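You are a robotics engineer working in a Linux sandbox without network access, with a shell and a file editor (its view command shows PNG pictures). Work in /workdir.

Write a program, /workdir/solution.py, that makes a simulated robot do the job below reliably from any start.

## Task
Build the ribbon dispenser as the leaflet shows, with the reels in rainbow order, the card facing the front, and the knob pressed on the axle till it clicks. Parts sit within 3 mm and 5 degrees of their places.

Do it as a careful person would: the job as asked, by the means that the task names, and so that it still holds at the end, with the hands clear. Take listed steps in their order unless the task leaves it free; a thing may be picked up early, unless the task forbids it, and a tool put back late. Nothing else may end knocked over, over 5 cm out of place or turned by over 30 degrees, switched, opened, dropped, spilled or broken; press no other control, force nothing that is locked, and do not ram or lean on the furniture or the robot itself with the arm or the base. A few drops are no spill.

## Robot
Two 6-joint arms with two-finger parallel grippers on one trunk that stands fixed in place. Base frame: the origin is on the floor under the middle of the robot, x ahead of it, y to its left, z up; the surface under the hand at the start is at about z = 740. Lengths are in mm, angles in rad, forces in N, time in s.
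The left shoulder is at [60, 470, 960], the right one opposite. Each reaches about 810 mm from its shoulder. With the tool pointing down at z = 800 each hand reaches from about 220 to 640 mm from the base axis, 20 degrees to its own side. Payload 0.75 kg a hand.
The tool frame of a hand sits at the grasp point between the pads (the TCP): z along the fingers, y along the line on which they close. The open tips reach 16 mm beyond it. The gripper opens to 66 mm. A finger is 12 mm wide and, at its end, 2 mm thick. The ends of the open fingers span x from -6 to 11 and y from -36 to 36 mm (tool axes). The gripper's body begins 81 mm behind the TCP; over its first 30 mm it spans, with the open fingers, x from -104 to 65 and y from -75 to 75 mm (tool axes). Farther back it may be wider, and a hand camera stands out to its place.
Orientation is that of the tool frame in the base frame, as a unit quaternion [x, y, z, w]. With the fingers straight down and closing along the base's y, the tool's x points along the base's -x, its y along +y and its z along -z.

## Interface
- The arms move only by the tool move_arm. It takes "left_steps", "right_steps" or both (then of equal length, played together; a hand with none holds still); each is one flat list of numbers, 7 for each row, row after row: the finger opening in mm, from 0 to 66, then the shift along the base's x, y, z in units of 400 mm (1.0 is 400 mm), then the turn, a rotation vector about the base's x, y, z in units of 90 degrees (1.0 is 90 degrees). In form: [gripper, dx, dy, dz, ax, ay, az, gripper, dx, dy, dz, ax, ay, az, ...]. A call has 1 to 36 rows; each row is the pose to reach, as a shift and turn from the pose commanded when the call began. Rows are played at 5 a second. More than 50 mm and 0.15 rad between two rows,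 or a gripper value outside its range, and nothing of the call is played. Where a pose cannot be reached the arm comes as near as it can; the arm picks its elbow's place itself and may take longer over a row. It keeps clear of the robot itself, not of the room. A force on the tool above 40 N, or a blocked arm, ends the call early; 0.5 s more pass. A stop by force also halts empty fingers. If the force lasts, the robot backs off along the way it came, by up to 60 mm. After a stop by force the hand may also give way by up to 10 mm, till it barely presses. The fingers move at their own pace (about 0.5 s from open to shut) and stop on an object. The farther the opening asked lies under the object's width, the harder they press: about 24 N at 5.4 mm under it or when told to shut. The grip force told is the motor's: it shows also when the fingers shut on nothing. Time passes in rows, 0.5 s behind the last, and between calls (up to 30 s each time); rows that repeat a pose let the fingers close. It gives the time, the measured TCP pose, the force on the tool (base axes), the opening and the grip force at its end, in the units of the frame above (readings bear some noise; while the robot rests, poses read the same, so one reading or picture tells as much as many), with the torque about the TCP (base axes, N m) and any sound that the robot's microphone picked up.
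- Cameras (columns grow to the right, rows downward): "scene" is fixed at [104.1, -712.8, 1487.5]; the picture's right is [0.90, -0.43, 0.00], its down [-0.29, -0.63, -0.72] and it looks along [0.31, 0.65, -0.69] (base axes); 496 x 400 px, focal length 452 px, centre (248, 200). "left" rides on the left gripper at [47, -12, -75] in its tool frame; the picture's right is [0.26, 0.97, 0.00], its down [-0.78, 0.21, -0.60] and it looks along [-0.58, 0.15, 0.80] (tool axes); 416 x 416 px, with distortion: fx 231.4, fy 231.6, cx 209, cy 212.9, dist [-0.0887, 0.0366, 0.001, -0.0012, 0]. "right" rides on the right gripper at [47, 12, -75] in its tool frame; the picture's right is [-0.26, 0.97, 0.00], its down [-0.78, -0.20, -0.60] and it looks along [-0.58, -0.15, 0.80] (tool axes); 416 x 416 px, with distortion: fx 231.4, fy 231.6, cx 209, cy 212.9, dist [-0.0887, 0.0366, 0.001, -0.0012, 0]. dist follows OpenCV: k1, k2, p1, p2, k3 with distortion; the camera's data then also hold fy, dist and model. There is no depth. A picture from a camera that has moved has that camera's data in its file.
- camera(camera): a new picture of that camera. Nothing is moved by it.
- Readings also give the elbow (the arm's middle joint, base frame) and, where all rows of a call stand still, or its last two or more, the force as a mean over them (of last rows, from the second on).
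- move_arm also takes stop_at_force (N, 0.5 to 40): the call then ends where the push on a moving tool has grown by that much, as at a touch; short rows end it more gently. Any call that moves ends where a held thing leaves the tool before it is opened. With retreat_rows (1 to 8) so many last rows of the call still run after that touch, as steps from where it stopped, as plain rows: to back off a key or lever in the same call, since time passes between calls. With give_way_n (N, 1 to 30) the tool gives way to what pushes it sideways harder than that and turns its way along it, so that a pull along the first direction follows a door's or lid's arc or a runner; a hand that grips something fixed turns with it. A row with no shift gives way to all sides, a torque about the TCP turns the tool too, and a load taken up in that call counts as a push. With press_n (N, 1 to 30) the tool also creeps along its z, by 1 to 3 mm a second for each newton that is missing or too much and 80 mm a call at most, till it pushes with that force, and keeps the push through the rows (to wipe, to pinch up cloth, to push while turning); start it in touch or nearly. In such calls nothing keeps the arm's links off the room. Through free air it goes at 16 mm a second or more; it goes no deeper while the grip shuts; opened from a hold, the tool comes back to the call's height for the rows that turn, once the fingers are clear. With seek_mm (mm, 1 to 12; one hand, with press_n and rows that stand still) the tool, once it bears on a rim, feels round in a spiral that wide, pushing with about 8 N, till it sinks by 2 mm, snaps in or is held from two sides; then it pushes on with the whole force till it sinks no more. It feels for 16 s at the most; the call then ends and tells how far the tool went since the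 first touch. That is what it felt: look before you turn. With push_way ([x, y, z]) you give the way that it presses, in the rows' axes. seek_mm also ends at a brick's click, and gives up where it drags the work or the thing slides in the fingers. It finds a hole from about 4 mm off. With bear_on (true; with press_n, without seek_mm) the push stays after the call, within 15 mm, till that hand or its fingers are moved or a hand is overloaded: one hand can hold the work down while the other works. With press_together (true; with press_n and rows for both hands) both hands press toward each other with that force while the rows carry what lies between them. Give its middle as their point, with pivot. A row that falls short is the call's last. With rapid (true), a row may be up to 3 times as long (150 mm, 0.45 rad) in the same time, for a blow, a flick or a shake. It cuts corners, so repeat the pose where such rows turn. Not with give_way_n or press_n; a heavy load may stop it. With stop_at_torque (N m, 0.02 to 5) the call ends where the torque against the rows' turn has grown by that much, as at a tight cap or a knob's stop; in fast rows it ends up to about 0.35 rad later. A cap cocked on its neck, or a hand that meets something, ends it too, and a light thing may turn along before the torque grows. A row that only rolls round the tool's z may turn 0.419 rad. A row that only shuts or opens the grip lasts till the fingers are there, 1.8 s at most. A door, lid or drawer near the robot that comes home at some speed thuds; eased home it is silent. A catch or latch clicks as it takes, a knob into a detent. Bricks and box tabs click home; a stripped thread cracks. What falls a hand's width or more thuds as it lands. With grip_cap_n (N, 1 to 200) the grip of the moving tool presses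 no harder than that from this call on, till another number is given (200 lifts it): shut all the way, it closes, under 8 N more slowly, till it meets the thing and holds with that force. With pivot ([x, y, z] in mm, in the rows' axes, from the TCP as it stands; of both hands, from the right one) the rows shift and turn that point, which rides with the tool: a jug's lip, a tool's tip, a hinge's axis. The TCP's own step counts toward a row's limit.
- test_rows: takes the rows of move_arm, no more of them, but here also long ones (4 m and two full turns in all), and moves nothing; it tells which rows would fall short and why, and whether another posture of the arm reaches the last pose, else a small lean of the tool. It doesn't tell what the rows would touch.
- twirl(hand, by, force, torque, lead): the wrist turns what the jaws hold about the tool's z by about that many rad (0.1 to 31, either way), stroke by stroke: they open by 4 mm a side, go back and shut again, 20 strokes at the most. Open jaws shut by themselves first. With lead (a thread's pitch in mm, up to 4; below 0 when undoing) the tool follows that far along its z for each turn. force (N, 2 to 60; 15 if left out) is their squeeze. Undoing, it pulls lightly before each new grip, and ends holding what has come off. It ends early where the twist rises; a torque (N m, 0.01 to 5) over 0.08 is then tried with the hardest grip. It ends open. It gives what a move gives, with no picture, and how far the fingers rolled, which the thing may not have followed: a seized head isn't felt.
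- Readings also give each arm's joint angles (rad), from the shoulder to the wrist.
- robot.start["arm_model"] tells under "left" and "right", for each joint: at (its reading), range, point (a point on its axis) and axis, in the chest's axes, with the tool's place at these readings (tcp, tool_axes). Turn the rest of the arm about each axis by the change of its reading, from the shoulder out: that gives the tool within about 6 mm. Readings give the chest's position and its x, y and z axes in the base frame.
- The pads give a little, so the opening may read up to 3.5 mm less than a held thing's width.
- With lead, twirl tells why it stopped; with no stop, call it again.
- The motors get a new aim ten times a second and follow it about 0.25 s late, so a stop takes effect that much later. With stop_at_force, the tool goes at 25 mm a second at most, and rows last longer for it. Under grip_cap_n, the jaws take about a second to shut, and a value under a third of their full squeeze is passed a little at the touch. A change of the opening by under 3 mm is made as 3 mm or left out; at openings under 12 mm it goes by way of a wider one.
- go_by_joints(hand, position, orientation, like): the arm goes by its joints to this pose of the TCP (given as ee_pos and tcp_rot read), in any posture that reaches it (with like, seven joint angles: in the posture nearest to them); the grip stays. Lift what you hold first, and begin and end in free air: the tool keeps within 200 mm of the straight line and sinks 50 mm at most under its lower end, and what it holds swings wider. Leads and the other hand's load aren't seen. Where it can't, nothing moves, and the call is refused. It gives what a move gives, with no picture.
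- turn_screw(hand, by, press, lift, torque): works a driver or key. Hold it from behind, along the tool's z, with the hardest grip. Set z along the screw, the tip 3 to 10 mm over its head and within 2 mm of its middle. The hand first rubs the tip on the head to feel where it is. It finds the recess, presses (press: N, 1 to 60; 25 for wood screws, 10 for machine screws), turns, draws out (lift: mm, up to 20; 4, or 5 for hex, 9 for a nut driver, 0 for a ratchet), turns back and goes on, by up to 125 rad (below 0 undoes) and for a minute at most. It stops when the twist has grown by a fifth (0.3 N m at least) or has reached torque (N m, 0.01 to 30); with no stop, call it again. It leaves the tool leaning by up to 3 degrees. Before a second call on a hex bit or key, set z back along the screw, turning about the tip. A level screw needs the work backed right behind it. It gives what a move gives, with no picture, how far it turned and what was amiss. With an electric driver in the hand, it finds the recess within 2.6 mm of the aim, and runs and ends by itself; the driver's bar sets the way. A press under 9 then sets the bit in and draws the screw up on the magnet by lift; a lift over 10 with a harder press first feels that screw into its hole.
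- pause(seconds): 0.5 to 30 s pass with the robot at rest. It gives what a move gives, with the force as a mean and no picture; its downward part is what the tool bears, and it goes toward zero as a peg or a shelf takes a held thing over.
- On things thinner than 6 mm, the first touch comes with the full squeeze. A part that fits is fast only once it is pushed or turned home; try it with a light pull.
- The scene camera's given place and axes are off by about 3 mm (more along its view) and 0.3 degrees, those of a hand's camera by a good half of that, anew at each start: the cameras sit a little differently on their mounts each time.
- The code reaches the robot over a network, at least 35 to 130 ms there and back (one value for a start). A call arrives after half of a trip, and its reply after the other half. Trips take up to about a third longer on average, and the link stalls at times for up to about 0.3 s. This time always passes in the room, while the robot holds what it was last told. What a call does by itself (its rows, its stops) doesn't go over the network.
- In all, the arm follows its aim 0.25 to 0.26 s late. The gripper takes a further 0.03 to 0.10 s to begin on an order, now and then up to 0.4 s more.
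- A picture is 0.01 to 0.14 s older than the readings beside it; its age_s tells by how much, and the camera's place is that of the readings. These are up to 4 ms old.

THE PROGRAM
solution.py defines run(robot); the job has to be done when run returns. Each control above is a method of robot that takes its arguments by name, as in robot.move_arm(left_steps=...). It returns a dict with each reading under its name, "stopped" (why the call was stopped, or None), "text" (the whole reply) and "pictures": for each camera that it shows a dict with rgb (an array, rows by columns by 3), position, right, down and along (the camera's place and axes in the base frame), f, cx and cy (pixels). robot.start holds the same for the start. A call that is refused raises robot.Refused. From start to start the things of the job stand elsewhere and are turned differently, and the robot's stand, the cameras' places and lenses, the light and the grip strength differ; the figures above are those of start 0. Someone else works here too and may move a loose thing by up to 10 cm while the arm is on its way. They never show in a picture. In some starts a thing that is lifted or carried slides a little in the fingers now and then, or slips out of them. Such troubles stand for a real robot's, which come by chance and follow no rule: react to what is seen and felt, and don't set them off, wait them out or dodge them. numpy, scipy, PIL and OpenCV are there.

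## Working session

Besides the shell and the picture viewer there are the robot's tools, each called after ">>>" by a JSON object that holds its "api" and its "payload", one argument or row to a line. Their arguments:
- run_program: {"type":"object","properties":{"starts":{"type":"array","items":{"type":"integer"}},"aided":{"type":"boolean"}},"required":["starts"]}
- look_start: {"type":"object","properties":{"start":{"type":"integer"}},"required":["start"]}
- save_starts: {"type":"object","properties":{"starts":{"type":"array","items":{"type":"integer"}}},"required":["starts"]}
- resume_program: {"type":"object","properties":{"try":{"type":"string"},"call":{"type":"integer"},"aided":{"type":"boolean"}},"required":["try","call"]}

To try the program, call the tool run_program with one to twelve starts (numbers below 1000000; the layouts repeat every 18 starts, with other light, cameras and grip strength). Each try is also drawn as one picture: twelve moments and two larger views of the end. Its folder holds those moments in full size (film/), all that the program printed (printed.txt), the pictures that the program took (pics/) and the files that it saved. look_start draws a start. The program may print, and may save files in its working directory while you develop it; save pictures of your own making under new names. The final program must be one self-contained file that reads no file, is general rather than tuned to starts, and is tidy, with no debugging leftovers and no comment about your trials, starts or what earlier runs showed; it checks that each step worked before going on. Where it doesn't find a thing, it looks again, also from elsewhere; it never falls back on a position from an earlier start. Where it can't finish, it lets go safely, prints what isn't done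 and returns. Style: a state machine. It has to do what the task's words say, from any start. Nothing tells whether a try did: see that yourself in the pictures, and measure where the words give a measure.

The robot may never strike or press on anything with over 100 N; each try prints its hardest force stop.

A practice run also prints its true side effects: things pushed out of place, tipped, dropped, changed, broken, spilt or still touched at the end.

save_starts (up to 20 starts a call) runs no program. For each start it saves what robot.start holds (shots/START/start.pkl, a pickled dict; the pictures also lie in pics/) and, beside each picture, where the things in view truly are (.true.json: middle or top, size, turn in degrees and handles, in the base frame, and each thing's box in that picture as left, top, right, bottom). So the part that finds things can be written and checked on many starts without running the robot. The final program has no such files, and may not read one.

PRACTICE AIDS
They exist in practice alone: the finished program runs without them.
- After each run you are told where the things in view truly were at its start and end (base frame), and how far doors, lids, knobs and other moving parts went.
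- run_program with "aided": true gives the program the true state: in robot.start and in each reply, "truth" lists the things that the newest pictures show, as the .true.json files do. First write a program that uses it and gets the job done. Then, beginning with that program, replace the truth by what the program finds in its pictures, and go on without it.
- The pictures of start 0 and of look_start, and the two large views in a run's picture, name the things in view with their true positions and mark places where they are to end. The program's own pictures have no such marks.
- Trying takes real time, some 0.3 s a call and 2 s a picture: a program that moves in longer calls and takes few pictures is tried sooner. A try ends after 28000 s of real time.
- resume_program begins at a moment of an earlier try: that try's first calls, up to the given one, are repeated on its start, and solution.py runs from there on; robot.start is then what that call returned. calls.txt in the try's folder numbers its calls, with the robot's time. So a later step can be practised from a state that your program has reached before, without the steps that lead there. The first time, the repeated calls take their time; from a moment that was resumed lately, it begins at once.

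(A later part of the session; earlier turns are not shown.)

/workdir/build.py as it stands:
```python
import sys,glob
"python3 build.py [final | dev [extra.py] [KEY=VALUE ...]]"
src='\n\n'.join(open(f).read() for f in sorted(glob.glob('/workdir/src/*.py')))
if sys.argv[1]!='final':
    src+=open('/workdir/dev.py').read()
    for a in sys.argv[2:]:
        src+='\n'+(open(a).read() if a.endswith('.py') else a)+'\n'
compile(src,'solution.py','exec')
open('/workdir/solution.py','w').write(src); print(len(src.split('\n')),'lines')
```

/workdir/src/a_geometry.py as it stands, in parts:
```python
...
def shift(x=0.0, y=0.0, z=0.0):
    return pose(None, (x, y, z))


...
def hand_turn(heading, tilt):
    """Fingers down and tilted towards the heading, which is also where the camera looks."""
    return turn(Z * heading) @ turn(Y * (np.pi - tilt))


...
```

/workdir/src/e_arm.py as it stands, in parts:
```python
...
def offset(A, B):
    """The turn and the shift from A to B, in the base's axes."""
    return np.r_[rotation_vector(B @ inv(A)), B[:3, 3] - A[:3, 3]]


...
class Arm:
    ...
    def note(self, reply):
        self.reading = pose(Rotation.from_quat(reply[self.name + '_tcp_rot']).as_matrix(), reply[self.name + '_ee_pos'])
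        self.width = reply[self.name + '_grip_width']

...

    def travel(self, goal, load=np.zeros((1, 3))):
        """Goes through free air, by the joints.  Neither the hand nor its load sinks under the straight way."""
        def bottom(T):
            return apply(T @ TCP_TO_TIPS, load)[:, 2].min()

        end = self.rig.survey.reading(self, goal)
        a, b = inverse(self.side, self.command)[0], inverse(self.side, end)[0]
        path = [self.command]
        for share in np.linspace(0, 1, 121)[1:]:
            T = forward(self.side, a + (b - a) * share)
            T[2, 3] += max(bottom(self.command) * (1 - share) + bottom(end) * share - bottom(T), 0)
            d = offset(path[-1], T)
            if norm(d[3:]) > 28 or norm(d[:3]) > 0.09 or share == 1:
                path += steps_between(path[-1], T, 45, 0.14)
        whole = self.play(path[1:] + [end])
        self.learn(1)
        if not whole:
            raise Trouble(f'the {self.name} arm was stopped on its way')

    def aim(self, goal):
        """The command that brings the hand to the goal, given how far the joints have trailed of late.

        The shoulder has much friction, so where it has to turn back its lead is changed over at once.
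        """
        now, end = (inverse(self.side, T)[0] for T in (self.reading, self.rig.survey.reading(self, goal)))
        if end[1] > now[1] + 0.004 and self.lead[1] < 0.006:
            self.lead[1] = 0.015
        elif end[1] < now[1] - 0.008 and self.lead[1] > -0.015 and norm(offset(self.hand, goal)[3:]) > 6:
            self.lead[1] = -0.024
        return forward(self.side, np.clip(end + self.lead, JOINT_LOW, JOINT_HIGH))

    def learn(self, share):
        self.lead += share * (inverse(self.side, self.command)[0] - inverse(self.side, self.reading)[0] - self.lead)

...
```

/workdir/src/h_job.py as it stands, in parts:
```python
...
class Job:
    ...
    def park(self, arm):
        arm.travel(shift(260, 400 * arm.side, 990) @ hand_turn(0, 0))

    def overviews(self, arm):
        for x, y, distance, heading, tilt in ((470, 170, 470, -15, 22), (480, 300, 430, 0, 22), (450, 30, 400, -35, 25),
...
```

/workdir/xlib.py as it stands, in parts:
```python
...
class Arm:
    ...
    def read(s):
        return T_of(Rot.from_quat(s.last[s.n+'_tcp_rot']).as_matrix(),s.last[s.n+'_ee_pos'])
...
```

```bash
cd /workdir; cat dev.py; cat sm.sh rg.sh lib.py off.py; cat x2.py | head -40
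```

```text
# ================================================================ DEV ONLY
import os, sys, time, pickle, types, traceback
np.set_printoptions(suppress=True, linewidth=220, precision=1)
_mod = types.ModuleType('sol'); sys.modules['sol'] = _mod
for _k, _v in list(globals().items()):
    if isinstance(_v, type) and _v.__module__ == __name__ or _k in ('Edges', 'Fit'):
        _v.__module__ = 'sol'; setattr(_mod, _k, _v)
_SHAPES = {k: v for k, v in globals().items() if isinstance(v, (Shape, Kind))}
class DEV:
    calls = 0; log = None; rec = []; n = 0; t = 0; truth = {}; overlay = True
def log(*a):
    if DEV.log is None: DEV.log = open('log.txt', 'w')
    print('[%d]' % DEV.calls, *a, file=DEV.log, flush=True)
def show(T):
    return '%s r%s' % (np.round(T[:3, 3], 1), np.round(rotation_vector(T) / DEG, 1))
def showd(d):
    return '%s r%s' % (np.round(d[3:], 1), np.round(d[:3] / DEG, 1))
class Spy:
    def __init__(s, robot):
        s.r = robot; s.start = robot.start; s.Refused = robot.Refused
    def __getattr__(s, name):
        def call(**k):
            DEV.calls += 1
            r = getattr(s.r, name)(**k)
            q = dict(r); q['pictures'] = {c: {a: b for a, b in p.items() if a != 'rgb'} for c, p in r.get('pictures', {}).items()}
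            DEV.rec.append((DEV.calls, name, k, q)); DEV.t = r.get('t', DEV.t)
            for th in r.get('truth') or []: DEV.truth.setdefault(th['name'], {})[0] = th
            extra = [l for l in r['text'].split('\n') if not l.startswith(('t:', 'left_', 'right_', 'chest', 'left joints', 'right joints', 'stops so far'))]
            if name != 'camera' and (extra or r['stopped']): log('REPLY', name, (r['stopped'] or '')[:100], '|', ' / '.join(l for l in extra if not l.startswith('stopped'))[:400])
            return r
        return call
class _P(pickle.Pickler):
    def persistent_id(s, o):
        if isinstance(o, Spy): return 'robot'
        if isinstance(o, (Shape, Kind)): return [k for k, v in _SHAPES.items() if v is o][0]
class _U(pickle.Unpickler):
    def persistent_load(s, k): return DEV.robot if k == 'robot' else _SHAPES[k]
def checkpoint(job, tag):
    os.makedirs('ck', exist_ok=True)
    with open('ck/%d.pkl' % DEV.calls, 'wb') as f: _P(f).dump(job)
    log('=====', tag, 't=%.0f' % DEV.t, 'real %.0f' % (time.time() - DEV.t0))
def overlay(picture, members, others, T, tag):
    if not DEV.overlay: return
    os.makedirs('ov', exist_ok=True); S = 2
    im = cv2.resize((255 * (picture.image / 255) ** 0.7).astype(np.uint8), None, fx=S, fy=S, interpolation=cv2.INTER_CUBIC)
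    e = picture.visible(members, T, others)
    if len(e.points):
        off, st, w, J = picture.measure(e, T, 2)
        for p, ok in zip(picture.project(apply(T, e.points)), (np.abs(off) < 1) & (st > 1)):
            cv2.circle(im, tuple(int(v) for v in np.rint(((p + .5) * S - .5) * 8)), 8, (0, 255, 0) if ok else (255, 0, 0), -1, 16, 3)
    DEV.n += 1
    cv2.imwrite('ov/%04d_%d_%s.jpg' % (DEV.calls, DEV.n, tag.replace(' ', '')), im[::-1, ::-1, ::-1], [1, 88])
_match = match
def match(picture, members, others, prior, cov, least):
    t = time.time(); fit = _match(picture, members, others, prior, cov, least)
    tag = [k for k, v in _SHAPES.items() if v is members[0][0]][0]
    log('  fit', tag, 'score %.2f n %d' % (fit.score, fit.count), 'moved', showd(difference(prior, fit.pose)), 'sd', showd(np.sqrt(np.diag(fit.cov))), '%.2fs' % (time.time() - t))
    overlay(picture, members, others, fit.pose, tag)
    return fit
_search = Scene.search
def _s(self, arm, picture, name):
    t = time.time(); ok = _search(self, arm, picture, name); T = self.survey.place(name)
    log('  search', arm.name, name, ok, np.r_[T[:3, 3], yaw_of(T) / DEG], '%.2fs' % (time.time() - t))
    parts, members = self.group(name)
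    overlay(picture, members, self.obstacles(arm, parts, name), inv(arm.camera) @ T, 'search' + name)
    return ok
Scene.search = _s
_play = Rig.play
def _pl(self, paths, **o):
    r = _play(self, paths, **o); DEV.rec[-1][3]['_cmd'] = {a.name: a.command for a in self.arms}
    return r
Rig.play = _pl
_glide = Arm.glide
def _g(self, goal, *a, **k):
    h = self.hand; r = _glide(self, goal, *a, **k); rep = self.rig.reply
    log('  glide', self.name, 'by', offset(h, goal)[3:], 'err', showd(offset(goal, self.hand)), 'lead', offset(self.reading, self.command)[3:], 'F', np.array(rep[self.name + '_wrist_force']), 'w', self.width)
    return r
Arm.glide = _g
_travel = Arm.travel
def _t(self, goal, *a, **k):
    r = _travel(self, goal, *a, **k)
    log('  travel', self.name, goal[:3, 3], 'margin %d' % margin(self.side, goal), 'err', showd(offset(goal, self.hand)))
    return r
Arm.travel = _t
_grip = Arm.grip
def _gr(self, opening, *a, **k):
    h = self.hand; r = _grip(self, opening, *a, **k)
    log('  grip', self.name, opening, '->', self.width, self.rig.reply[self.name + '_finger_force'], 'hand moved', showd(offset(h, self.hand)))
    return r
Arm.grip = _gr
_enter = Job.enter
def _e(self, state):
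    self.dev_state = state.__name__; checkpoint(self, state.__name__ + ' ' + (self.todo[0].name if getattr(self, 'todo', None) else ''))
    if STOP and STOP(self, state.__name__): log('STOP'); return None
    return _enter(self, state)
Job.enter = _e
def run(robot):
    DEV.t0 = time.time(); DEV.robot = robot = Spy(robot)
    try:
        if RESUME:
            DEV.calls = int(os.path.basename(RESUME)[:-4])
            job = _U(open(RESUME, 'rb')).load(); state = getattr(job, FIRST or job.dev_state)
        else:
            job = Job(robot); state = job.look_around
        DEV.job = job
        job.run(state)
        if AFTER: AFTER(job)
    except Exception:
        print(traceback.format_exc()[-400:]); log(traceback.format_exc())
    finally:
        pickle.dump(DEV.rec, open('rec.pkl', 'wb'))
        print('calls', DEV.calls, 'sim %.0f s, real %.0f s' % (DEV.t, time.time() - DEV.t0))
RESUME = FIRST = STOP = AFTER = None
#!/bin/bash
# summary of a run's log
grep -E "SEATED|GATE|DOWN|SWE|TIP|\] AT |REPLY|===== (drag|rec|find)|Trouble|TROUBLE|NOTE" $1/log.txt | cut -c1-150 | tail -${2:-60}
#!/bin/bash
awk -F'[][]' -v a=$2 -v b=$3 '$2>=a && $2<=b' $1/log.txt | grep -v -E "${4:-xxxx}" | sed 's/  */ /g' | cut -c1-${5:-140} | head -70
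import pickle,time,json,sys,glob,os
exec('\n'.join(open(f).read() for f in sorted(glob.glob('/workdir/src/*.py'))))
np.set_printoptions(suppress=True,linewidth=200,precision=1)
def readT(r,n): return pose(Rotation.from_quat(r[n+'_tcp_rot']).as_matrix(),r[n+'_ee_pos'])
def moves(run):
    "(call, arm, side, cmd, read before, read after, reply, kwargs)"
    rec=pickle.load(open(run+'/rec.pkl','rb')); st=int(run.split('start')[1])
    out=[]; cmd={}; prev={}
    for c,name,k,r in rec:
        if name!='move_arm': continue
        for n,side in (('left',1),('right',-1)):
            if n+'_steps' in k and '_cmd' in r and n in prev: out.append((c,n,side,r['_cmd'][n],prev[n],readT(r,n),r,k))
            prev[n]=readT(r,n)
    return out
"offline access to a run: checkpoints and pictures"
import glob,json,os,pickle,sys
from PIL import Image
__name__='sol0'
exec('\n'.join(open(f).read() for f in sorted(glob.glob('/workdir/src/*.py')))+open('/workdir/dev.py').read())
DEV.robot=None; DEV.log=open(os.devnull,'w'); DEV.overlay=False
def job_at(run,call): return _U(open(f'/workdir/runs/{run}/ck/{call}.pkl','rb')).load()
_recs={}
def recs(run):
    if run not in _recs: _recs[run]={c:(n,k,r) for c,n,k,r in pickle.load(open(f'/workdir/runs/{run}/rec.pkl','rb'))}
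    return _recs[run]
_idx={}
def picdata(run,call):
    n,k,r=recs(run)[call]; d=dict(r['pictures'][k['camera']])
    if run not in _idx: _idx[run]=[(f,json.load(open(f))) for f in sorted(glob.glob(f'/workdir/runs/{run}/pics/*.json'))]
    f=min((e for e in _idx[run] if 'position' in e[1]),key=lambda e:norm(np.array(e[1]['position'])-d['position'])+abs(e[1].get('age_s',0)-d.get('age_s',0))*10)[0]
    d['rgb']=np.array(Image.open(f[:-4]+'png').convert('RGB')); return d
def look(arm,run,call):
    R=recs(run); c=max(c for c in R if c<call and R[c][0]!='camera') if any(c<call and R[c][0]!='camera' for c in R) else None
    if c: arm.note(R[c][2])
    class Rb:
        def camera(s,camera): return {'pictures':{camera:picdata(run,call)}}
    arm.rig.robot=Rb(); return arm.look()
def draw(picture,members,others,T,box=None,S=4):
    im=cv2.resize((255*(picture.image/255)**0.7).astype(np.uint8),None,fx=S,fy=S,interpolation=cv2.INTER_CUBIC)
    e=picture.visible(members,T,others); off,st,w,J=picture.measure(e,T,2); px=picture.project(apply(T,e.points))
    for p,ok in zip(px,(np.abs(off)<1)&(st>1)):
        cv2.circle(im,tuple(int(v) for v in np.rint(((p+.5)*S-.5)*8)),10,(0,255,0) if ok else (255,0,0),-1,16,3)
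    if box:
        c=np.clip(((px.min(0)+px.max(0))/2).astype(int),np.array(box)//2,picture.size-np.array(box)//2)-np.array(box)//2
        im=im[c[1]*S:(c[1]+box[1])*S,c[0]*S:(c[0]+box[0])*S]
    return im[::-1,::-1]
from crop import save
def run(robot):
    DEV.t0=time.time(); DEV.robot=robot=Spy(robot); job=Job(robot)
    for arm in job.rig.arms:
        T=shift(260,400*arm.side,1006)@hand_turn(0,0)
        r=robot.go_by_joints(hand=arm.name,position=T[:3,3].tolist(),orientation=Rotation.from_matrix(T[:3,:3]).as_quat().tolist())
        for a in job.rig.arms: a.note(r)
        arm.command=T; print(arm.name,r['t'],showd(offset(arm.reading,T)),r['text'][-150:].replace('\n',' '))
        for h in (0,70,-70,0):
            arm.travel(shift(430,300*arm.side,950)@hand_turn((h-25*arm.side)*DEG,10*DEG))
            for dz in (0,-10,-20,-30,-10,10):
                arm.glide(shift(430,300*arm.side,950+dz)@hand_turn((h-25*arm.side)*DEG,10*DEG))
                if dz in(-30,10): print(h,dz,np.round((inverse(arm.side,arm.command)[0]-inverse(arm.side,arm.reading)[0])*1e3))
```

```bash
cd /workdir; python3 - <<'E'
import re
p='src/e_arm.py'; s=open(p).read()
s=s.replace('''        if end[1] > now[1] + 0.004 and self.lead[1] < 0.006:
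            self.lead[1] = 0.015
        elif end[1] < now[1] - 0.008 and self.lead[1] > -0.015 and norm(offset(self.hand, goal)[3:]) > 6:
            self.lead[1] = -0.024
''','''        if end[1] > now[1] + 0.004 and self.lead[1] < -0.02:
            self.lead[1] = -0.01
        elif end[1] < now[1] - 0.008 and self.lead[1] > -0.026 and norm(offset(self.hand, goal)[3:]) > 6:
            self.lead[1] = -0.034
''')
s=s.replace('''    def travel(self, goal''','''    def restate(self):
        """Gives the command as a pose, since rows count from a pose that the robot does not tell."""
        reply = self.rig.robot.go_by_joints(hand=self.name, position=self.command[:3, 3].tolist(),
                                            orientation=Rotation.from_matrix(self.command[:3, :3]).as_quat().tolist())
        self.note(reply)
        self.learn(1)

    def travel(self, goal''')
open(p,'w').write(s)
p='src/h_job.py'; s=open(p).read()
s=s.replace('''        arm.travel(shift(260, 400 * arm.side, 990) @ hand_turn(0, 0))
''','''        arm.travel(shift(260, 400 * arm.side, 990) @ hand_turn(0, 0))
        arm.restate()
''')
open(p,'w').write(s)
E
python3 build.py dev
```

```text
1500 lines
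```

>>> {"api": "run_program", "payload": {
  "starts": [18]
}}

```text
start 18: the program ran to its end; ended at 763 s after 621 calls; force stops 0; side effects: none; picture: runs/019_start18/film.png
truly, at the start (base frame, mm): ribbon stand middle [409.0, -47.0, 776.0], turned 149.0 degrees; ribbon reel middle [515.0, 331.0, 772.0], turned 179.0 degrees; ribbon reel middle [419.0, 272.0, 772.0], turned 179.0 degrees; ribbon reel middle [514.0, 211.0, 772.0], turned 179.0 degrees; ribbon reel middle [420.0, 392.0, 772.0], turned 179.0 degrees; ribbon reel middle [419.0, 212.0, 772.0], turned 179.0 degrees; ribbon reel middle [514.0, 271.0, 772.0], turned 179.0 degrees; ribbon reel middle [420.0, 332.0, 772.0], turned 179.0 degrees; ribbon reel middle [515.0, 391.0, 772.0], turned 179.0 degrees; plywood divider middle [525.0, -212.0, 782.0], turned 2.0 degrees; plywood divider middle [526.0, -250.0, 782.0], turned 2.0 degrees; plywood divider middle [528.0, -288.0, 782.0], turned 2.0 degrees; plywood divider middle [529.0, -326.0, 782.0], turned 2.0 degrees; plywood divider middle [530.0, -364.0, 782.0], turned 2.0 degrees; plywood divider middle [532.0, -402.0, 782.0], turned 2.0 degrees; axle rod middle [438.0, -329.0, 763.0], turned -178.0 degrees
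truly, at the end (base frame, mm): ribbon stand middle [410.0, 26.0, 776.0], turned -177.0 degrees; ribbon reel middle [499.0, 10.0, 780.0], turned -86.0 degrees; ribbon reel middle [472.0, 10.0, 781.0], turned -87.0 degrees; ribbon reel middle [449.0, 6.0, 781.0], turned -87.0 degrees; ribbon reel middle [423.0, 7.0, 780.0], turned -86.0 degrees; ribbon reel middle [399.0, 6.0, 780.0], turned -87.0 degrees; ribbon reel middle [373.0, 2.0, 781.0], turned 94.0 degrees; ribbon reel middle [348.0, 3.0, 781.0], turned -87.0 degrees; ribbon reel middle [323.0, 0.0, 781.0], turned 94.0 degrees; plywood divider middle [484.0, 10.0, 791.0], turned 93.0 degrees; plywood divider middle [461.0, 8.0, 790.0], turned 93.0 degrees; plywood divider middle [523.0, -289.0, 782.0], turned 3.0 degrees; plywood divider middle [525.0, -327.0, 782.0], turned 3.0 degrees; plywood divider middle [527.0, -365.0, 782.0], turned 3.0 degrees; plywood divider middle [529.0, -403.0, 782.0], turned 3.0 degrees; plywood divider middle [530.0, -441.0, 782.0], turned 3.0 degrees
e 1492, in run
    job.run(state)
    ~~~~~~~^^^^^^^
  File "solution.py", line 1089, in run
    state = self.enter(state)
  File "solution.py", line 1481, in _e
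    return _enter(self, state)
  File "solution.py", line 1092, in enter
    return state()
  File "solution.py", line 1240, in take
    raise Trouble(f'the {part.name} is not where it was')
sol.Trouble: the divider 3 is not where it was

calls 621 sim 763 s, real 352 s
```

```bash
cd /workdir; ./sm.sh runs/019_start18 40; tail -22 runs/019_start18/log.txt | grep -E "^\[" | cut -c1-150; ls runs/019_start18/ov | tail -5; grep -n "mat" runs/019_start18/log.txt | head; grep MAT runs/019_start18/log.txt | grep RIGHT | cut -c1-120
```

```text
[395] SEATED purple reel [ 0.1 -1.1 -0.5] r[ 0.  -0.2 -0.1]
[427] GATE pink reel [ 0.7 -0.6 19.4] [ 0.7  0.6 19.4]
[427] DOWN pink reel [ 0.7 -0.6 19.4]
[432] SEATED pink reel [ 0.5  0.6 -0.1] r[ 0.   0.1 -0.9]
[467] GATE divider 1 [-0.8 -0.2 14.9] [ 0.8  0.2 14.9]
[469] SWEEP 1.8 14.198150477309468 [-2.2 -3.2 14.2]
[470] SWEPT 14.090884878652787 [ 0.2 -1.  14.1]
[470] SWEEP 3 14.090884878652787 [ 0.2 -1.  14.1]
[471] SWEPT 14.185697010598119 [-0.6 -0.9 14.2]
[471] SWEEP 4 14.185697010598119 [-0.6 -0.9 14.2]
[472] SWEPT 14.198397374607794 [-0.6 -2.  14.2]
[492] GATE divider 1 [ 0.6  1.5 10.7] [ 0.6  1.5 10.9]
[495] SWEEP 1.8 6.468613096844024 [ 0.4 -1.1  6.5]
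[496] SWEPT 6.451192077647647 [-0.5 -1.6  6.5]
[496] SWEEP 3 6.451192077647647 [-0.5 -1.6  6.5]
[497] SWEPT 6.127305710914129 [ 0.2 -1.1  6.1]
[497] SWEEP 4 6.127305710914129 [ 0.2 -1.1  6.1]
[498] SWEPT 5.840543518144159 [ 0.1 -1.9  5.9]
[518] GATE divider 1 [-0.3 -0.3 13.6] [ 0.3  0.3 13.7]
[521] SWEEP 1.8 9.482150253292843 [-2.2 -1.6  9.5]
[522] SWEPT 9.299114725687446 [-0.6 -1.7  9.3]
[522] SWEEP 3 9.299114725687446 [-0.6 -1.7  9.3]
[523] SWEPT 9.192839789291497 [-1.  -1.6  9.2]
[523] SWEEP 4 9.192839789291497 [-1.  -1.6  9.2]
[524] SWEPT 9.217582444162758 [-0.9 -1.6  9.2]
[545] GATE divider 1 [ 2.1  0.9 11.5] [ 2.2  0.9 11.6]
[561] GATE divider 1 [ 1.2 -1.6 13.9] [ 1.4  1.6 14.1]
[565] SWEEP 1.8 5.492248661006897 [-0.5  0.4  5.5]
[566] SWEPT 1.6041599122222578 [-0.   0.8  1.6]
[567] DOWN divider 1 [0.2 0.9 0.1]
[572] SEATED divider 1 [0.1 0.4 0.1] r[-0.2 -0.1 -0. ]
[606] GATE divider 2 [-0.3  0.7 11.8] [ 0.5  0.7 11.8]
[610] SWEEP 1.8 5.685880702470513 [-1.4 -0.7  5.7]
[611] SWEPT 5.138586535536206 [0.  0.1 5.1]
[611] SWEEP 3 5.138586535536206 [0.  0.1 5.1]
[612] SWEPT 0.363157559688716 [ 0.5 -0.5  0.4]
[613] DOWN divider 2 [ 0.4 -0.8 -0.6]
[618] SEATED divider 2 [0.1 0.  0.6] r[-0.4  0.1  0.4]
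    raise Trouble(f'the {part.name} is not where it was')
sol.Trouble: the divider 3 is not where it was
[618]   fit STAND score 0.77 n 569 moved [-2.5 -0.6 -0.1] r[0.  0.1 0.8] sd [0.2 0.1 0.2] r[0.1 0.1 0.1] 0.25s
[618]   fit DIVIDER score 0.77 n 103 moved [0.1 0.  0.6] r[-0.4  0.1  0.4] sd [0.3 0.7 0.9] r[1.1 0.4 0.4] 0.14s
[618] SEATED divider 2 [0.1 0.  0.6] r[-0.4  0.1  0.4]
[619]   glide right by [ 0.  0. 30.] err [ 1.6  0.1 -0.6] r[-0.  -0.2 -0.2] lead [ 3.   3.4 36.9] F [-0.8 -0.6 -5.1] w 65.9
[619] ===== choose divider 3 t=758 real 350
[619] ===== take divider 3 t=758 real 350
[620]   travel right [ 521.8 -297.6  886.6] margin 129 err [ -5.   -0.2 -19.7] r[-1.   2.3  0.1]
[621]   fit RIGHT_MAT score 0.33 n 764 moved [ 1.1 -1.5  0.1] r[-0.1 -0.1 -0.2] sd [0.2 0.3 0.3] r[0.1 0.1 0.1] 0.23s
[621] Traceback (most recent call last):
0602_180_STAND.jpg
0602_181_DIVIDER.jpg
0618_182_STAND.jpg
0618_183_DIVIDER.jpg
0621_184_RIGHT_MAT.jpg
5:[6]   search left left mat True [474.3 307.9 740.  -89.8] 1.65s
9:[10]   search right right mat True [ 525.7 -318.9  740.   -87.8] 1.38s
[28]   fit RIGHT_MAT score 0.84 n 1240 moved [ 3.5 -0.5  0.7] r[ 0.4 -0.  -0.1] sd [0.2 0.2 0.5] r[0.2 0.2 0.1] 0.09s
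[30]   fit RIGHT_MAT score 0.81 n 945 moved [-2.1  0.7 -0.6] r[ 0.2 -0.1  0.1] sd [0.2 0.2 0.5] r[0.2 0.2 0.1] 0.09s
[32]   fit RIGHT_MAT score 0.82 n 1118 moved [-0.2 -1.3 -0.1] r[ 0.   0.1 -0. ] sd [0.2 0.2 0.4] r[0.2 0.2 0.1] 0.11s
[437]   fit RIGHT_MAT score 0.78 n 688 moved [1.7 1.  0.8] r[ 0.  -0.1  0. ] sd [0.2 0.2 0.3] r[0.1 0.1 0.1] 0.20s
[439]   fit RIGHT_MAT score 0.79 n 553 moved [0.7 0.4 0.5] r[ 0.  -0.1  0. ] sd [0.2 0.2 0.3] r[0.1 0.1 0.1] 0.21s
[575]   fit RIGHT_MAT score 0.73 n 724 moved [ 1.  -1.3  0.2] r[-0.1 -0.1  0. ] sd [0.2 0.2 0.3] r[0.1 0.1 0.1] 0.21s
[577]   fit RIGHT_MAT score 0.76 n 645 moved [ 0.9 -1.3  0.1] r[-0.1 -0.   0. ] sd [0.1 0.2 0.3] r[0.1 0.1 0.1] 0.21s
[621]   fit RIGHT_MAT score 0.33 n 764 moved [ 1.1 -1.5  0.1] r[-0.1 -0.1 -0.2] sd [0.2 0.3 0.3] r[0.1 0.1 0.1] 0.23s
```

```bash
cd /workdir; ./rg.sh runs/019_start18 440 498 "STAND|DIVIDER s" 150; grep -c GATE runs/019_start18/log.txt
```

```text
[440] glide right by [ -4.5 -4.5 -21. ] err [ 0.9 0.1 -0.6] r[ 0.1 -0.6 -0. ] lead [0.9 1.2 3.1] F [1.9 2.3 4.3] w 23.4
[441] glide right by [-0.9 -0.1 -4.2] err [-1.6 0.1 -1.1] r[ 0. 0.2 -0.2] lead [2.5 1.1 4.1] F [-3.7 -2.1 1.6] w 23.4
[442] glide right by [ 1.6 -0.1 -3.1] err [-2.3 -0.2 -1.2] r[-0.2 0.6 -0.1] lead [3.8 1.4 4.7] F [-2. -1.3 3.9] w 23.4
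[443] glide right by [ 2.3 0.2 -3.1] err [ 0.8 -0.1 -1.2] r[-0.2 -0.2 0. ] lead [2. 1.3 5.3] F [-0.6 1.1 3. ] w 23.4
[444] glide right by [-0.8 0.1 -3.1] err [1.1 1.1 1.8] r[-0. -0.2 0.4] lead [1.4 0.3 2.7] F [1.8 2.4 4.6] w 23.4
[445] glide right by [-1.1 -1.1 -6. ] err [ 1.3 -0. 1.3] r[-0. -0.3 -0.3] lead [0.8 0.9 2.6] F [2.5 2.2 3.5] w 23.4
[446] glide right by [-1.3 0. -5.5] err [0.2 1.5 0.4] r[ 0.5 -0. 0.2] lead [ 1.2 -0.4 2.7] F [0.6 0.6 2.9] w 23.4
[447] grip right 0 -> 2.0 27.6 hand moved [-0.3 -0.8 -0.4] r[-0.1 0.2 0.1]
[448] glide right by [ 0. 0. 10.] err [-1.8 -1.4 -5.7] r[-0.2 0.4 -0. ] lead [ 5.8 3.6 24. ] F [ 5.6 4.4 -5.2] w 2.0
[449] glide right by [ 1.8 1.4 20.7] err [-3.5 -1.8 -5.1] r[-0.2 0.5 -0. ] lead [ 7.7 4.4 26.9] F [ 0.1 0.3 -5.6] w 2.0
[450] glide right by [ 3.5 1.8 65.1] err [-2. 0.3 -1. ] r[0.1 0.5 0.3] lead [ 6.2 2.3 27.6] F [-0.7 -0.9 -5.6] w 2.0
[451] ===== put divider 1 t=550 real 239
[452] travel right [484.2 -0. 894.6] margin 11 err [-1.4 -3.6 -9.8] r[-1. 0.8 -0.5]
[454] glide right by [ 1.1 1. -2.2] err [-0.1 1.6 3.2] r[ 0.2 -0.2 0.4] lead [1.3 1.7 6.8] F [-0.6 -0.1 2.5] w 2.0
[455] glide right by [ 0.1 -1.6 -7.4] err [-0.1 1.8 0.4] r[0. 0. 0.4] lead [1.4 0.8 8.3] F [-0.8 -2.1 2.3] w 2.0
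[456] glide right by [ 0.1 -1.8 -7.8] err [-0.4 0.7 -1.1] r[-0. 0.1 0.1] lead [1.9 1. 9.6] F [ 1. -0.2 2.1] w 2.0
[457] glide right by [ 0.4 -0.7 -6.3] err [-0. 0.5 1.8] r[-0.1 -0.2 0.2] lead [1.9 0.8 7.3] F [-4.3 -3.4 1.9] w 2.0
[458] glide right by [ 0. -0.5 -9.2] err [-0.3 0.7 3. ] r[ 0.2 -0.3 0.2] lead [2.3 0.4 5.1] F [2.9 2.6 3.5] w 2.0
[459] glide right by [ 0.3 -0.7 -10.4] err [-0.6 0.5 -0.9] r[-0. 0.3 0.2] lead [2.8 0.2 7.3] F [-4.6 -4.2 2. ] w 2.0
[461] glide right by [-0.5 -2.6 -5.1] err [-0.2 0.1 -3.3] r[ 0.2 -0.1 -0.3] lead [ 2.8 0.4 10.2] F [4.7 5.2 2.5] w 2.0
[462] glide right by [ 0.2 -0.1 -1.9] err [-0.2 -0.3 1.2] r[ 0.2 -0.1 -0.1] lead [3. 0.8 7.4] F [-2.9 -2.4 1.9] w 2.0
[463] glide right by [ 0.2 0.3 -6.3] err [-0.2 -0.7 -0.6] r[-0.1 0.1 -0.1] lead [3.1 1.3 8.7] F [-5.6 -4.7 2.7] w 2.0
[465] glide right by [-1.1 -1.1 -2.8] err [ 0.3 -0.1 1.3] r[-0.1 -0. 0.1] lead [2.7 1. 7.1] F [-2.2 -2.5 2.2] w 2.0
[466] glide right by [-0.3 0.1 -4.1] err [0.4 0.1 1.6] r[ 0. -0.1 0.1] lead [2.6 0.9 6.2] F [ 1.7 -0.1 3.8] w 2.0
[467] glide right by [-0.4 -0.1 -4.5] err [0.7 0.2 1.9] r[ 0. -0.1 0.1] lead [2.2 0.8 5.2] F [0.4 0.7 3.4] w 2.0
[467] GATE divider 1 [-0.8 -0.2 14.9] [ 0.8 0.2 14.9]
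[468] glide right by [-0.7 -0.2 -3. ] err [1.9 0.7 2.7] r[ 0.4 -0.1 -0.2] lead [0.7 0.3 3.5] F [4.4 3.4 7.1] w 2.0
[469] glide right by [-1.9 -0.7 -5.7] err [1.8 2.3 5.3] r[ 1.1 -0.3 -0.3] lead [ 0.1 -1.2 -0.2] F [11.3 7.5 11.1] w 2.0
[469] SWEEP 1.8 14.198150477309468 [-2.2 -3.2 14.2]
[470] SWEPT 14.090884878652787 [ 0.2 -1. 14.1]
[470] SWEEP 3 14.090884878652787 [ 0.2 -1. 14.1]
[471] SWEPT 14.185697010598119 [-0.6 -0.9 14.2]
[471] SWEEP 4 14.185697010598119 [-0.6 -0.9 14.2]
[472] SWEPT 14.198397374607794 [-0.6 -2. 14.2]
[473] glide right by [ 0. 0. 10.] err [ -2.2 -2.3 -10.3] r[-0.8 0.5 0.1] lead [ 5.4 4.2 31. ] F [-5. -4.7 -3.2] w 2.0
[474] glide right by [ 2.2 2.3 71.2] err [ -2.6 -1.6 -12.4] r[-0.8 0.7 0.1] lead [ 4.6 3. 39.5] F [-1.5 -0.9 -5.6] w 2.0
[475] travel left [301.9 4.4 984.9] margin 95 err [ 0.8 4.3 -8.1] r[1.3 0.6 0.2]
[477] travel left [260. 400. 990.] margin 86 err [ 0.6 -0.1 -5.4] r[0.4 0.7 0. ]
[479] glide right by [ 1.1 -1.8 -1.1] err [1.8 1.9 4.3] r[ 0.6 -0.4 -0.1] lead [ 2.9 1.1 35.2] F [16. 14.8 0.6] w 2.0
[480] glide right by [-1.8 -1.9 -7.7] err [0.7 1.1 3.9] r[ 0.3 -0.3 -0.1] lead [ 3.5 1.3 33.8] F [11.1 9.5 -1.4] w 2.0
[481] glide right by [ -0.7 -1.1 -11.5] err [ 0.8 -0.1 4.3] r[ 0.2 -0.4 -0.2] lead [2.2 1.2 6.1] F [ 0.3 -0.2 3. ] w 2.0
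[482] glide right by [ -0.8 0.1 -11.9] err [-0.1 0.5 1.8] r[ 0.2 -0.1 0.2] lead [2.7 0.8 5.9] F [2.5 2.7 4.6] w 2.0
[483] glide right by [ 0.1 -0.5 -9.4] err [0.6 0.2 2. ] r[ 0.1 -0. -0.1] lead [2.2 0.8 4.5] F [2.5 1.7 3.8] w 2.0
[484] glide right by [-0.6 -0.2 -9.7] err [ 0.5 -0.8 0.5] r[-0.1 0. -0.2] lead [2. 1.8 4.8] F [4. 2.3 3.8] w 2.0
[486] glide right by [-2.1 -0.2 -5.4] err [ 0.1 -0.4 -0.2] r[ 0.1 0.1 -0.1] lead [2.1 1.9 5.2] F [2.8 2.2 3.6] w 2.0
[487] glide right by [-0.1 0.4 -5.2] err [ 0.2 -0.2 -1. ] r[ 0. 0.2 -0. ] lead [2. 1.9 6.2] F [ 0.5 -0.6 4.5] w 2.0
[488] glide right by [-0.2 0.2 -4.4] err [ 1.1 0.1 -0.2] r[-0.1 0.1 -0. ] lead [1. 1.7 5.8] F [1.4 0.8 3. ] w 2.0
[490] glide right by [-2.4 -1.3 -3.3] err [ 1.3 -0.3 0.8] r[-0.2 -0. -0.1] lead [0.4 2. 4.9] F [3.5 2.3 3.6] w 2.0
[491] glide right by [-1.3 0.3 -4. ] err [ 1.4 0.1 -0.2] r[-0.1 0. 0. ] lead [-0.3 1.7 5.5] F [3.1 2.6 3.4] w 2.0
[492] glide right by [-1.4 -0.1 -3.1] err [-0.4 -1.1 -2.3] r[-0.3 0.1 0. ] lead [0.9 2.8 7.7] F [3.6 2.8 3.2] w 2.0
[492] GATE divider 1 [ 0.6 1.5 10.7] [ 0.6 1.5 10.9]
[493] glide right by [ 0.4 1.1 -2.7] err [-0.6 0.9 0.3] r[ 0.4 0. -0.2] lead [1.3 1.5 6.1] F [3.1 1.9 4. ] w 2.0
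[494] glide right by [ 0.6 -0.9 -3. ] err [-0.6 0.8 2.1] r[ 0.4 -0.1 -0. ] lead [1.6 1.4 4.2] F [1.3 2.2 4. ] w 2.0
[495] glide right by [ 0.6 -0.8 -4.8] err [-0.6 0.7 3.8] r[ 0.3 -0.1 -0.1] lead [1.9 1.1 1.6] F [-5.1 -5.5 7. ] w 2.0
[495] SWEEP 1.8 6.468613096844024 [ 0.4 -1.1 6.5]
[496] SWEPT 6.451192077647647 [-0.5 -1.6 6.5]
[496] SWEEP 3 6.451192077647647 [-0.5 -1.6 6.5]
[497] SWEPT 6.127305710914129 [ 0.2 -1.1 6.1]
[497] SWEEP 4 6.127305710914129 [ 0.2 -1.1 6.1]
[498] SWEPT 5.840543518144159 [ 0.1 -1.9 5.9]
17
```

```bash
cd /workdir; ./rg.sh runs/019_start18 437 572 "glide|travel|SWEPT" 150 | head -64
```

```text
[437] fit RIGHT_MAT score 0.78 n 688 moved [1.7 1. 0.8] r[ 0. -0.1 0. ] sd [0.2 0.2 0.3] r[0.1 0.1 0.1] 0.20s
[437] fit DIVIDER score 0.87 n 90 moved [-0. 0. 0.2] r[-0.3 0. 0.2] sd [0.2 0.8 1.2] r[1.1 0.3 0.3] 0.02s
[439] fit RIGHT_MAT score 0.79 n 553 moved [0.7 0.4 0.5] r[ 0. -0.1 0. ] sd [0.2 0.2 0.3] r[0.1 0.1 0.1] 0.21s
[439] fit DIVIDER score 0.92 n 103 moved [-0. -0.2 0.1] r[ 0.1 0. -0.1] sd [0.2 0.6 0.8] r[0.9 0.2 0.2] 0.02s
[447] grip right 0 -> 2.0 27.6 hand moved [-0.3 -0.8 -0.4] r[-0.1 0.2 0.1]
[451] fit DIVIDER score 0.92 n 97 moved [ 0.1 -0. -0.5] r[ 0.3 -0. -0.1] sd [0.1 0.6 0.8] r[0.7 0.2 0.2] 0.02s
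[451] ===== put divider 1 t=550 real 239
[453] fit STAND score 0.83 n 343 moved [-1.6 0. -0.6] r[ 0.1 0.1 -0.3] sd [0.2 0.3 0.3] r[0.1 0.1 0.1] 0.06s
[453] fit DIVIDER score 0.74 n 97 moved [-0.1 0.3 -0.5] r[-0.2 -0. 0. ] sd [0.1 0.6 1. ] r[0.8 0.2 0.2] 0.15s
[460] fit STAND score 0.76 n 411 moved [-0.3 0.2 -0.3] r[0.1 0.1 0. ] sd [0.2 0.3 0.3] r[0.1 0.1 0.2] 0.23s
[460] fit DIVIDER score 0.64 n 98 moved [-0. -0.3 -0.9] r[-0.2 -0.1 0. ] sd [0.1 0.7 1. ] r[0.9 0.2 0.2] 0.08s
[464] fit STAND score 0.74 n 450 moved [-0.1 0.4 -0.4] r[0.1 0. 0.1] sd [0.2 0.3 0.3] r[0.1 0.1 0.2] 0.22s
[464] fit DIVIDER score 0.77 n 98 moved [-0. -0.2 -0.8] r[-0.3 -0. 0. ] sd [0.1 0.6 1. ] r[0.9 0.2 0.2] 0.07s
[467] GATE divider 1 [-0.8 -0.2 14.9] [ 0.8 0.2 14.9]
[469] SWEEP 1.8 14.198150477309468 [-2.2 -3.2 14.2]
[470] SWEEP 3 14.090884878652787 [ 0.2 -1. 14.1]
[471] SWEEP 4 14.185697010598119 [-0.6 -0.9 14.2]
[476] fit STAND score 0.87 n 188 moved [0.1 0.1 0. ] r[ 0. -0. 0.] sd [0.5 0.3 0.3] r[0.1 0.1 0.2] 0.05s
[476] fit DIVIDER score 0.81 n 108 moved [-0. 1. -3.9] r[-0.8 0.1 0. ] sd [0.6 0.2 0.4] r[0.8 0.5 0.6] 0.02s
[485] fit STAND score 0.75 n 399 moved [-0.1 0.1 -0.2] r[ 0. 0. -0.1] sd [0.2 0.3 0.3] r[0.1 0.1 0.2] 0.21s
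[485] fit DIVIDER score 0.83 n 103 moved [ 0.2 -1.1 -0.4] r[-0.3 0. 0.1] sd [0.1 0.5 0.5] r[0.5 0.2 0.2] 0.02s
[489] fit STAND score 0.78 n 432 moved [ 0. 0. -0.3] r[ 0.1 0. -0. ] sd [0.2 0.3 0.3] r[0.1 0.1 0.2] 0.23s
[489] fit DIVIDER score 0.76 n 105 moved [-0. -0.3 -0. ] r[-0.2 -0. 0. ] sd [0.1 0.5 0.6] r[0.6 0.1 0.2] 0.09s
[492] GATE divider 1 [ 0.6 1.5 10.7] [ 0.6 1.5 10.9]
[495] SWEEP 1.8 6.468613096844024 [ 0.4 -1.1 6.5]
[496] SWEEP 3 6.451192077647647 [-0.5 -1.6 6.5]
[497] SWEEP 4 6.127305710914129 [ 0.2 -1.1 6.1]
[502] fit STAND score 0.95 n 187 moved [ 0.1 -0.1 -0. ] r[-0. -0. 0.] sd [0.5 0.3 0.3] r[0.1 0.1 0.2] 0.05s
[502] fit DIVIDER score 0.83 n 112 moved [-0. 2.7 0.5] r[2.5 0. 0. ] sd [0.6 0.2 0.4] r[0.7 0.5 0.6] 0.02s
[510] fit STAND score 0.74 n 431 moved [ 0.2 0.1 -0.1] r[ 0. 0. -0.1] sd [0.2 0.3 0.3] r[0.1 0.1 0.2] 0.23s
[510] fit DIVIDER score 0.80 n 104 moved [ 0. -1.3 -0.6] r[-0.5 0. 0. ] sd [0.1 0.4 0.5] r[0.5 0.2 0.2] 0.08s
[514] fit STAND score 0.75 n 451 moved [-0. -0.1 -0.2] r[ 0. 0. -0.] sd [0.2 0.3 0.3] r[0.1 0.1 0.2] 0.25s
[514] fit DIVIDER score 0.81 n 104 moved [-0. -0.1 -0.1] r[-0.1 0. -0. ] sd [0.1 0.4 0.7] r[0.6 0.1 0.2] 0.02s
[518] GATE divider 1 [-0.3 -0.3 13.6] [ 0.3 0.3 13.7]
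[521] SWEEP 1.8 9.482150253292843 [-2.2 -1.6 9.5]
[522] SWEEP 3 9.299114725687446 [-0.6 -1.7 9.3]
[523] SWEEP 4 9.192839789291497 [-1. -1.6 9.2]
[528] fit STAND score 0.93 n 182 moved [-0.1 0.1 0.1] r[0. 0. 0.] sd [0.5 0.3 0.3] r[0.1 0.1 0.2] 0.05s
[528] fit DIVIDER score 0.77 n 108 moved [-0. 0.2 0.5] r[-0.4 0. 0. ] sd [0.7 0.2 0.5] r[0.8 0.6 0.6] 0.18s
[537] fit STAND score 0.75 n 405 moved [-0.1 -0.1 -0.2] r[ 0. 0. -0.1] sd [0.2 0.3 0.3] r[0.1 0.1 0.2] 0.21s
[537] fit DIVIDER score 0.85 n 105 moved [ 0. -0.8 -0.3] r[-0.5 -0. 0. ] sd [0.1 0.4 0.5] r[0.5 0.2 0.2] 0.02s
[542] fit STAND score 0.77 n 435 moved [-0.3 0. -0.2] r[ 0.1 0. -0. ] sd [0.2 0.3 0.3] r[0.1 0.1 0.2] 0.22s
[542] fit DIVIDER score 0.82 n 106 moved [-0. -0.3 -0.1] r[-0.4 0. 0. ] sd [0.1 0.5 0.6] r[0.6 0.1 0.2] 0.02s
[545] GATE divider 1 [ 2.1 0.9 11.5] [ 2.2 0.9 11.6]
[554] fit STAND score 0.75 n 394 moved [-0.1 -0.1 -0.2] r[ 0. 0. -0.] sd [0.2 0.3 0.3] r[0.1 0.1 0.2] 0.21s
[554] fit DIVIDER score 0.82 n 106 moved [ 0. -0.1 0.1] r[-0.2 -0. -0. ] sd [0.1 0.5 0.7] r[0.6 0.1 0.1] 0.02s
[558] fit STAND score 0.77 n 434 moved [ 0.1 0.2 -0.1] r[ 0.1 0. -0. ] sd [0.2 0.3 0.3] r[0.1 0.1 0.2] 0.25s
[558] fit DIVIDER score 0.75 n 105 moved [-0. 0.1 0. ] r[ 0.1 0. -0. ] sd [0.1 0.5 0.7] r[0.7 0.1 0.1] 0.09s
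[561] GATE divider 1 [ 1.2 -1.6 13.9] [ 1.4 1.6 14.1]
[565] SWEEP 1.8 5.492248661006897 [-0.5 0.4 5.5]
[567] DOWN divider 1 [0.2 0.9 0.1]
[568] grip right 8.0 -> 7.8 0.1 hand moved [ 0.1 -0.1 -1.1] r[0. 0. 0.]
[572] fit STAND score 0.77 n 431 moved [ 0. 0. -0.1] r[0.1 0. 0.1] sd [0.2 0.3 0.3] r[0.1 0.1 0.2] 0.20s
[572] fit DIVIDER score 0.70 n 111 moved [0.1 0.4 0.1] r[-0.2 -0.1 -0. ] sd [0.2 0.7 0.8] r[1.2 0.3 0.3] 0.15s
[572] SEATED divider 1 [0.1 0.4 0.1] r[-0.2 -0.1 -0. ]
```

```bash
cd /workdir; grep "=====" runs/019_start18/log.txt | sed -n '18,26p'; grep -E "GATE|SEATED" runs/019_start18/log.txt | head -22 | cut -c1-100
```

```text
[256] ===== take teal reel t=335 real 146
[272] ===== put teal reel t=353 real 154
[314] ===== choose blue reel t=396 real 174
[314] ===== take blue reel t=396 real 174
[330] ===== put blue reel t=415 real 182
[355] ===== choose purple reel t=442 real 194
[355] ===== take purple reel t=442 real 194
[371] ===== put purple reel t=460 real 200
[396] ===== choose pink reel t=487 real 211
[95] GATE red reel [-1.6  0.9 21. ] [ 1.6  0.9 21. ]
[110] GATE red reel [-1.1  1.1 23.4] [ 1.2  1.1 23.4]
[115] SEATED red reel [ 0.2 -0.3 -0.6] r[ 0.  -0.5  0. ]
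[147] GATE orange reel [-0.2  0.  13.9] [ 0.2  0.1 13.9]
[156] SEATED orange reel [ 0.5 -0.8  0.3] r[-0.   0.3  0.4]
[189] GATE yellow reel [ 0.6  1.4 14.2] [ 0.7  1.4 14.2]
[199] SEATED yellow reel [-0.3  0.8  0. ] r[ 0.  -0.2  0.3]
[231] GATE green reel [ 1.4 -0.1 11.7] [ 1.5  0.1 11.7]
[246] GATE green reel [-0.2 -0.5 11. ] [ 0.3  0.5 11. ]
[255] SEATED green reel [ 0.4  1.  -0. ] r[0.  0.  0.8]
[289] GATE teal reel [ 1.3 -1.2 11.9] [ 1.3  1.2 11.9]
[304] GATE teal reel [-0.9  0.1 13.5] [ 1.   0.2 13.6]
[313] SEATED teal reel [-0.5 -1.  -0.5] r[ 0.  -0.3 -0.1]
[345] GATE blue reel [ 0.7  0.5 13.3] [ 0.8  0.5 13.3]
[354] SEATED blue reel [ 0.2  1.2 -0.2] r[ 0.  -0.  -0.1]
[386] GATE purple reel [-0.3 -1.7 12.1] [ 0.4  1.7 12.1]
[395] SEATED purple reel [ 0.1 -1.1 -0.5] r[ 0.  -0.2 -0.1]
[427] GATE pink reel [ 0.7 -0.6 19.4] [ 0.7  0.6 19.4]
[432] SEATED pink reel [ 0.5  0.6 -0.1] r[ 0.   0.1 -0.9]
[467] GATE divider 1 [-0.8 -0.2 14.9] [ 0.8  0.2 14.9]
[492] GATE divider 1 [ 0.6  1.5 10.7] [ 0.6  1.5 10.9]
[518] GATE divider 1 [-0.3 -0.3 13.6] [ 0.3  0.3 13.7]
```

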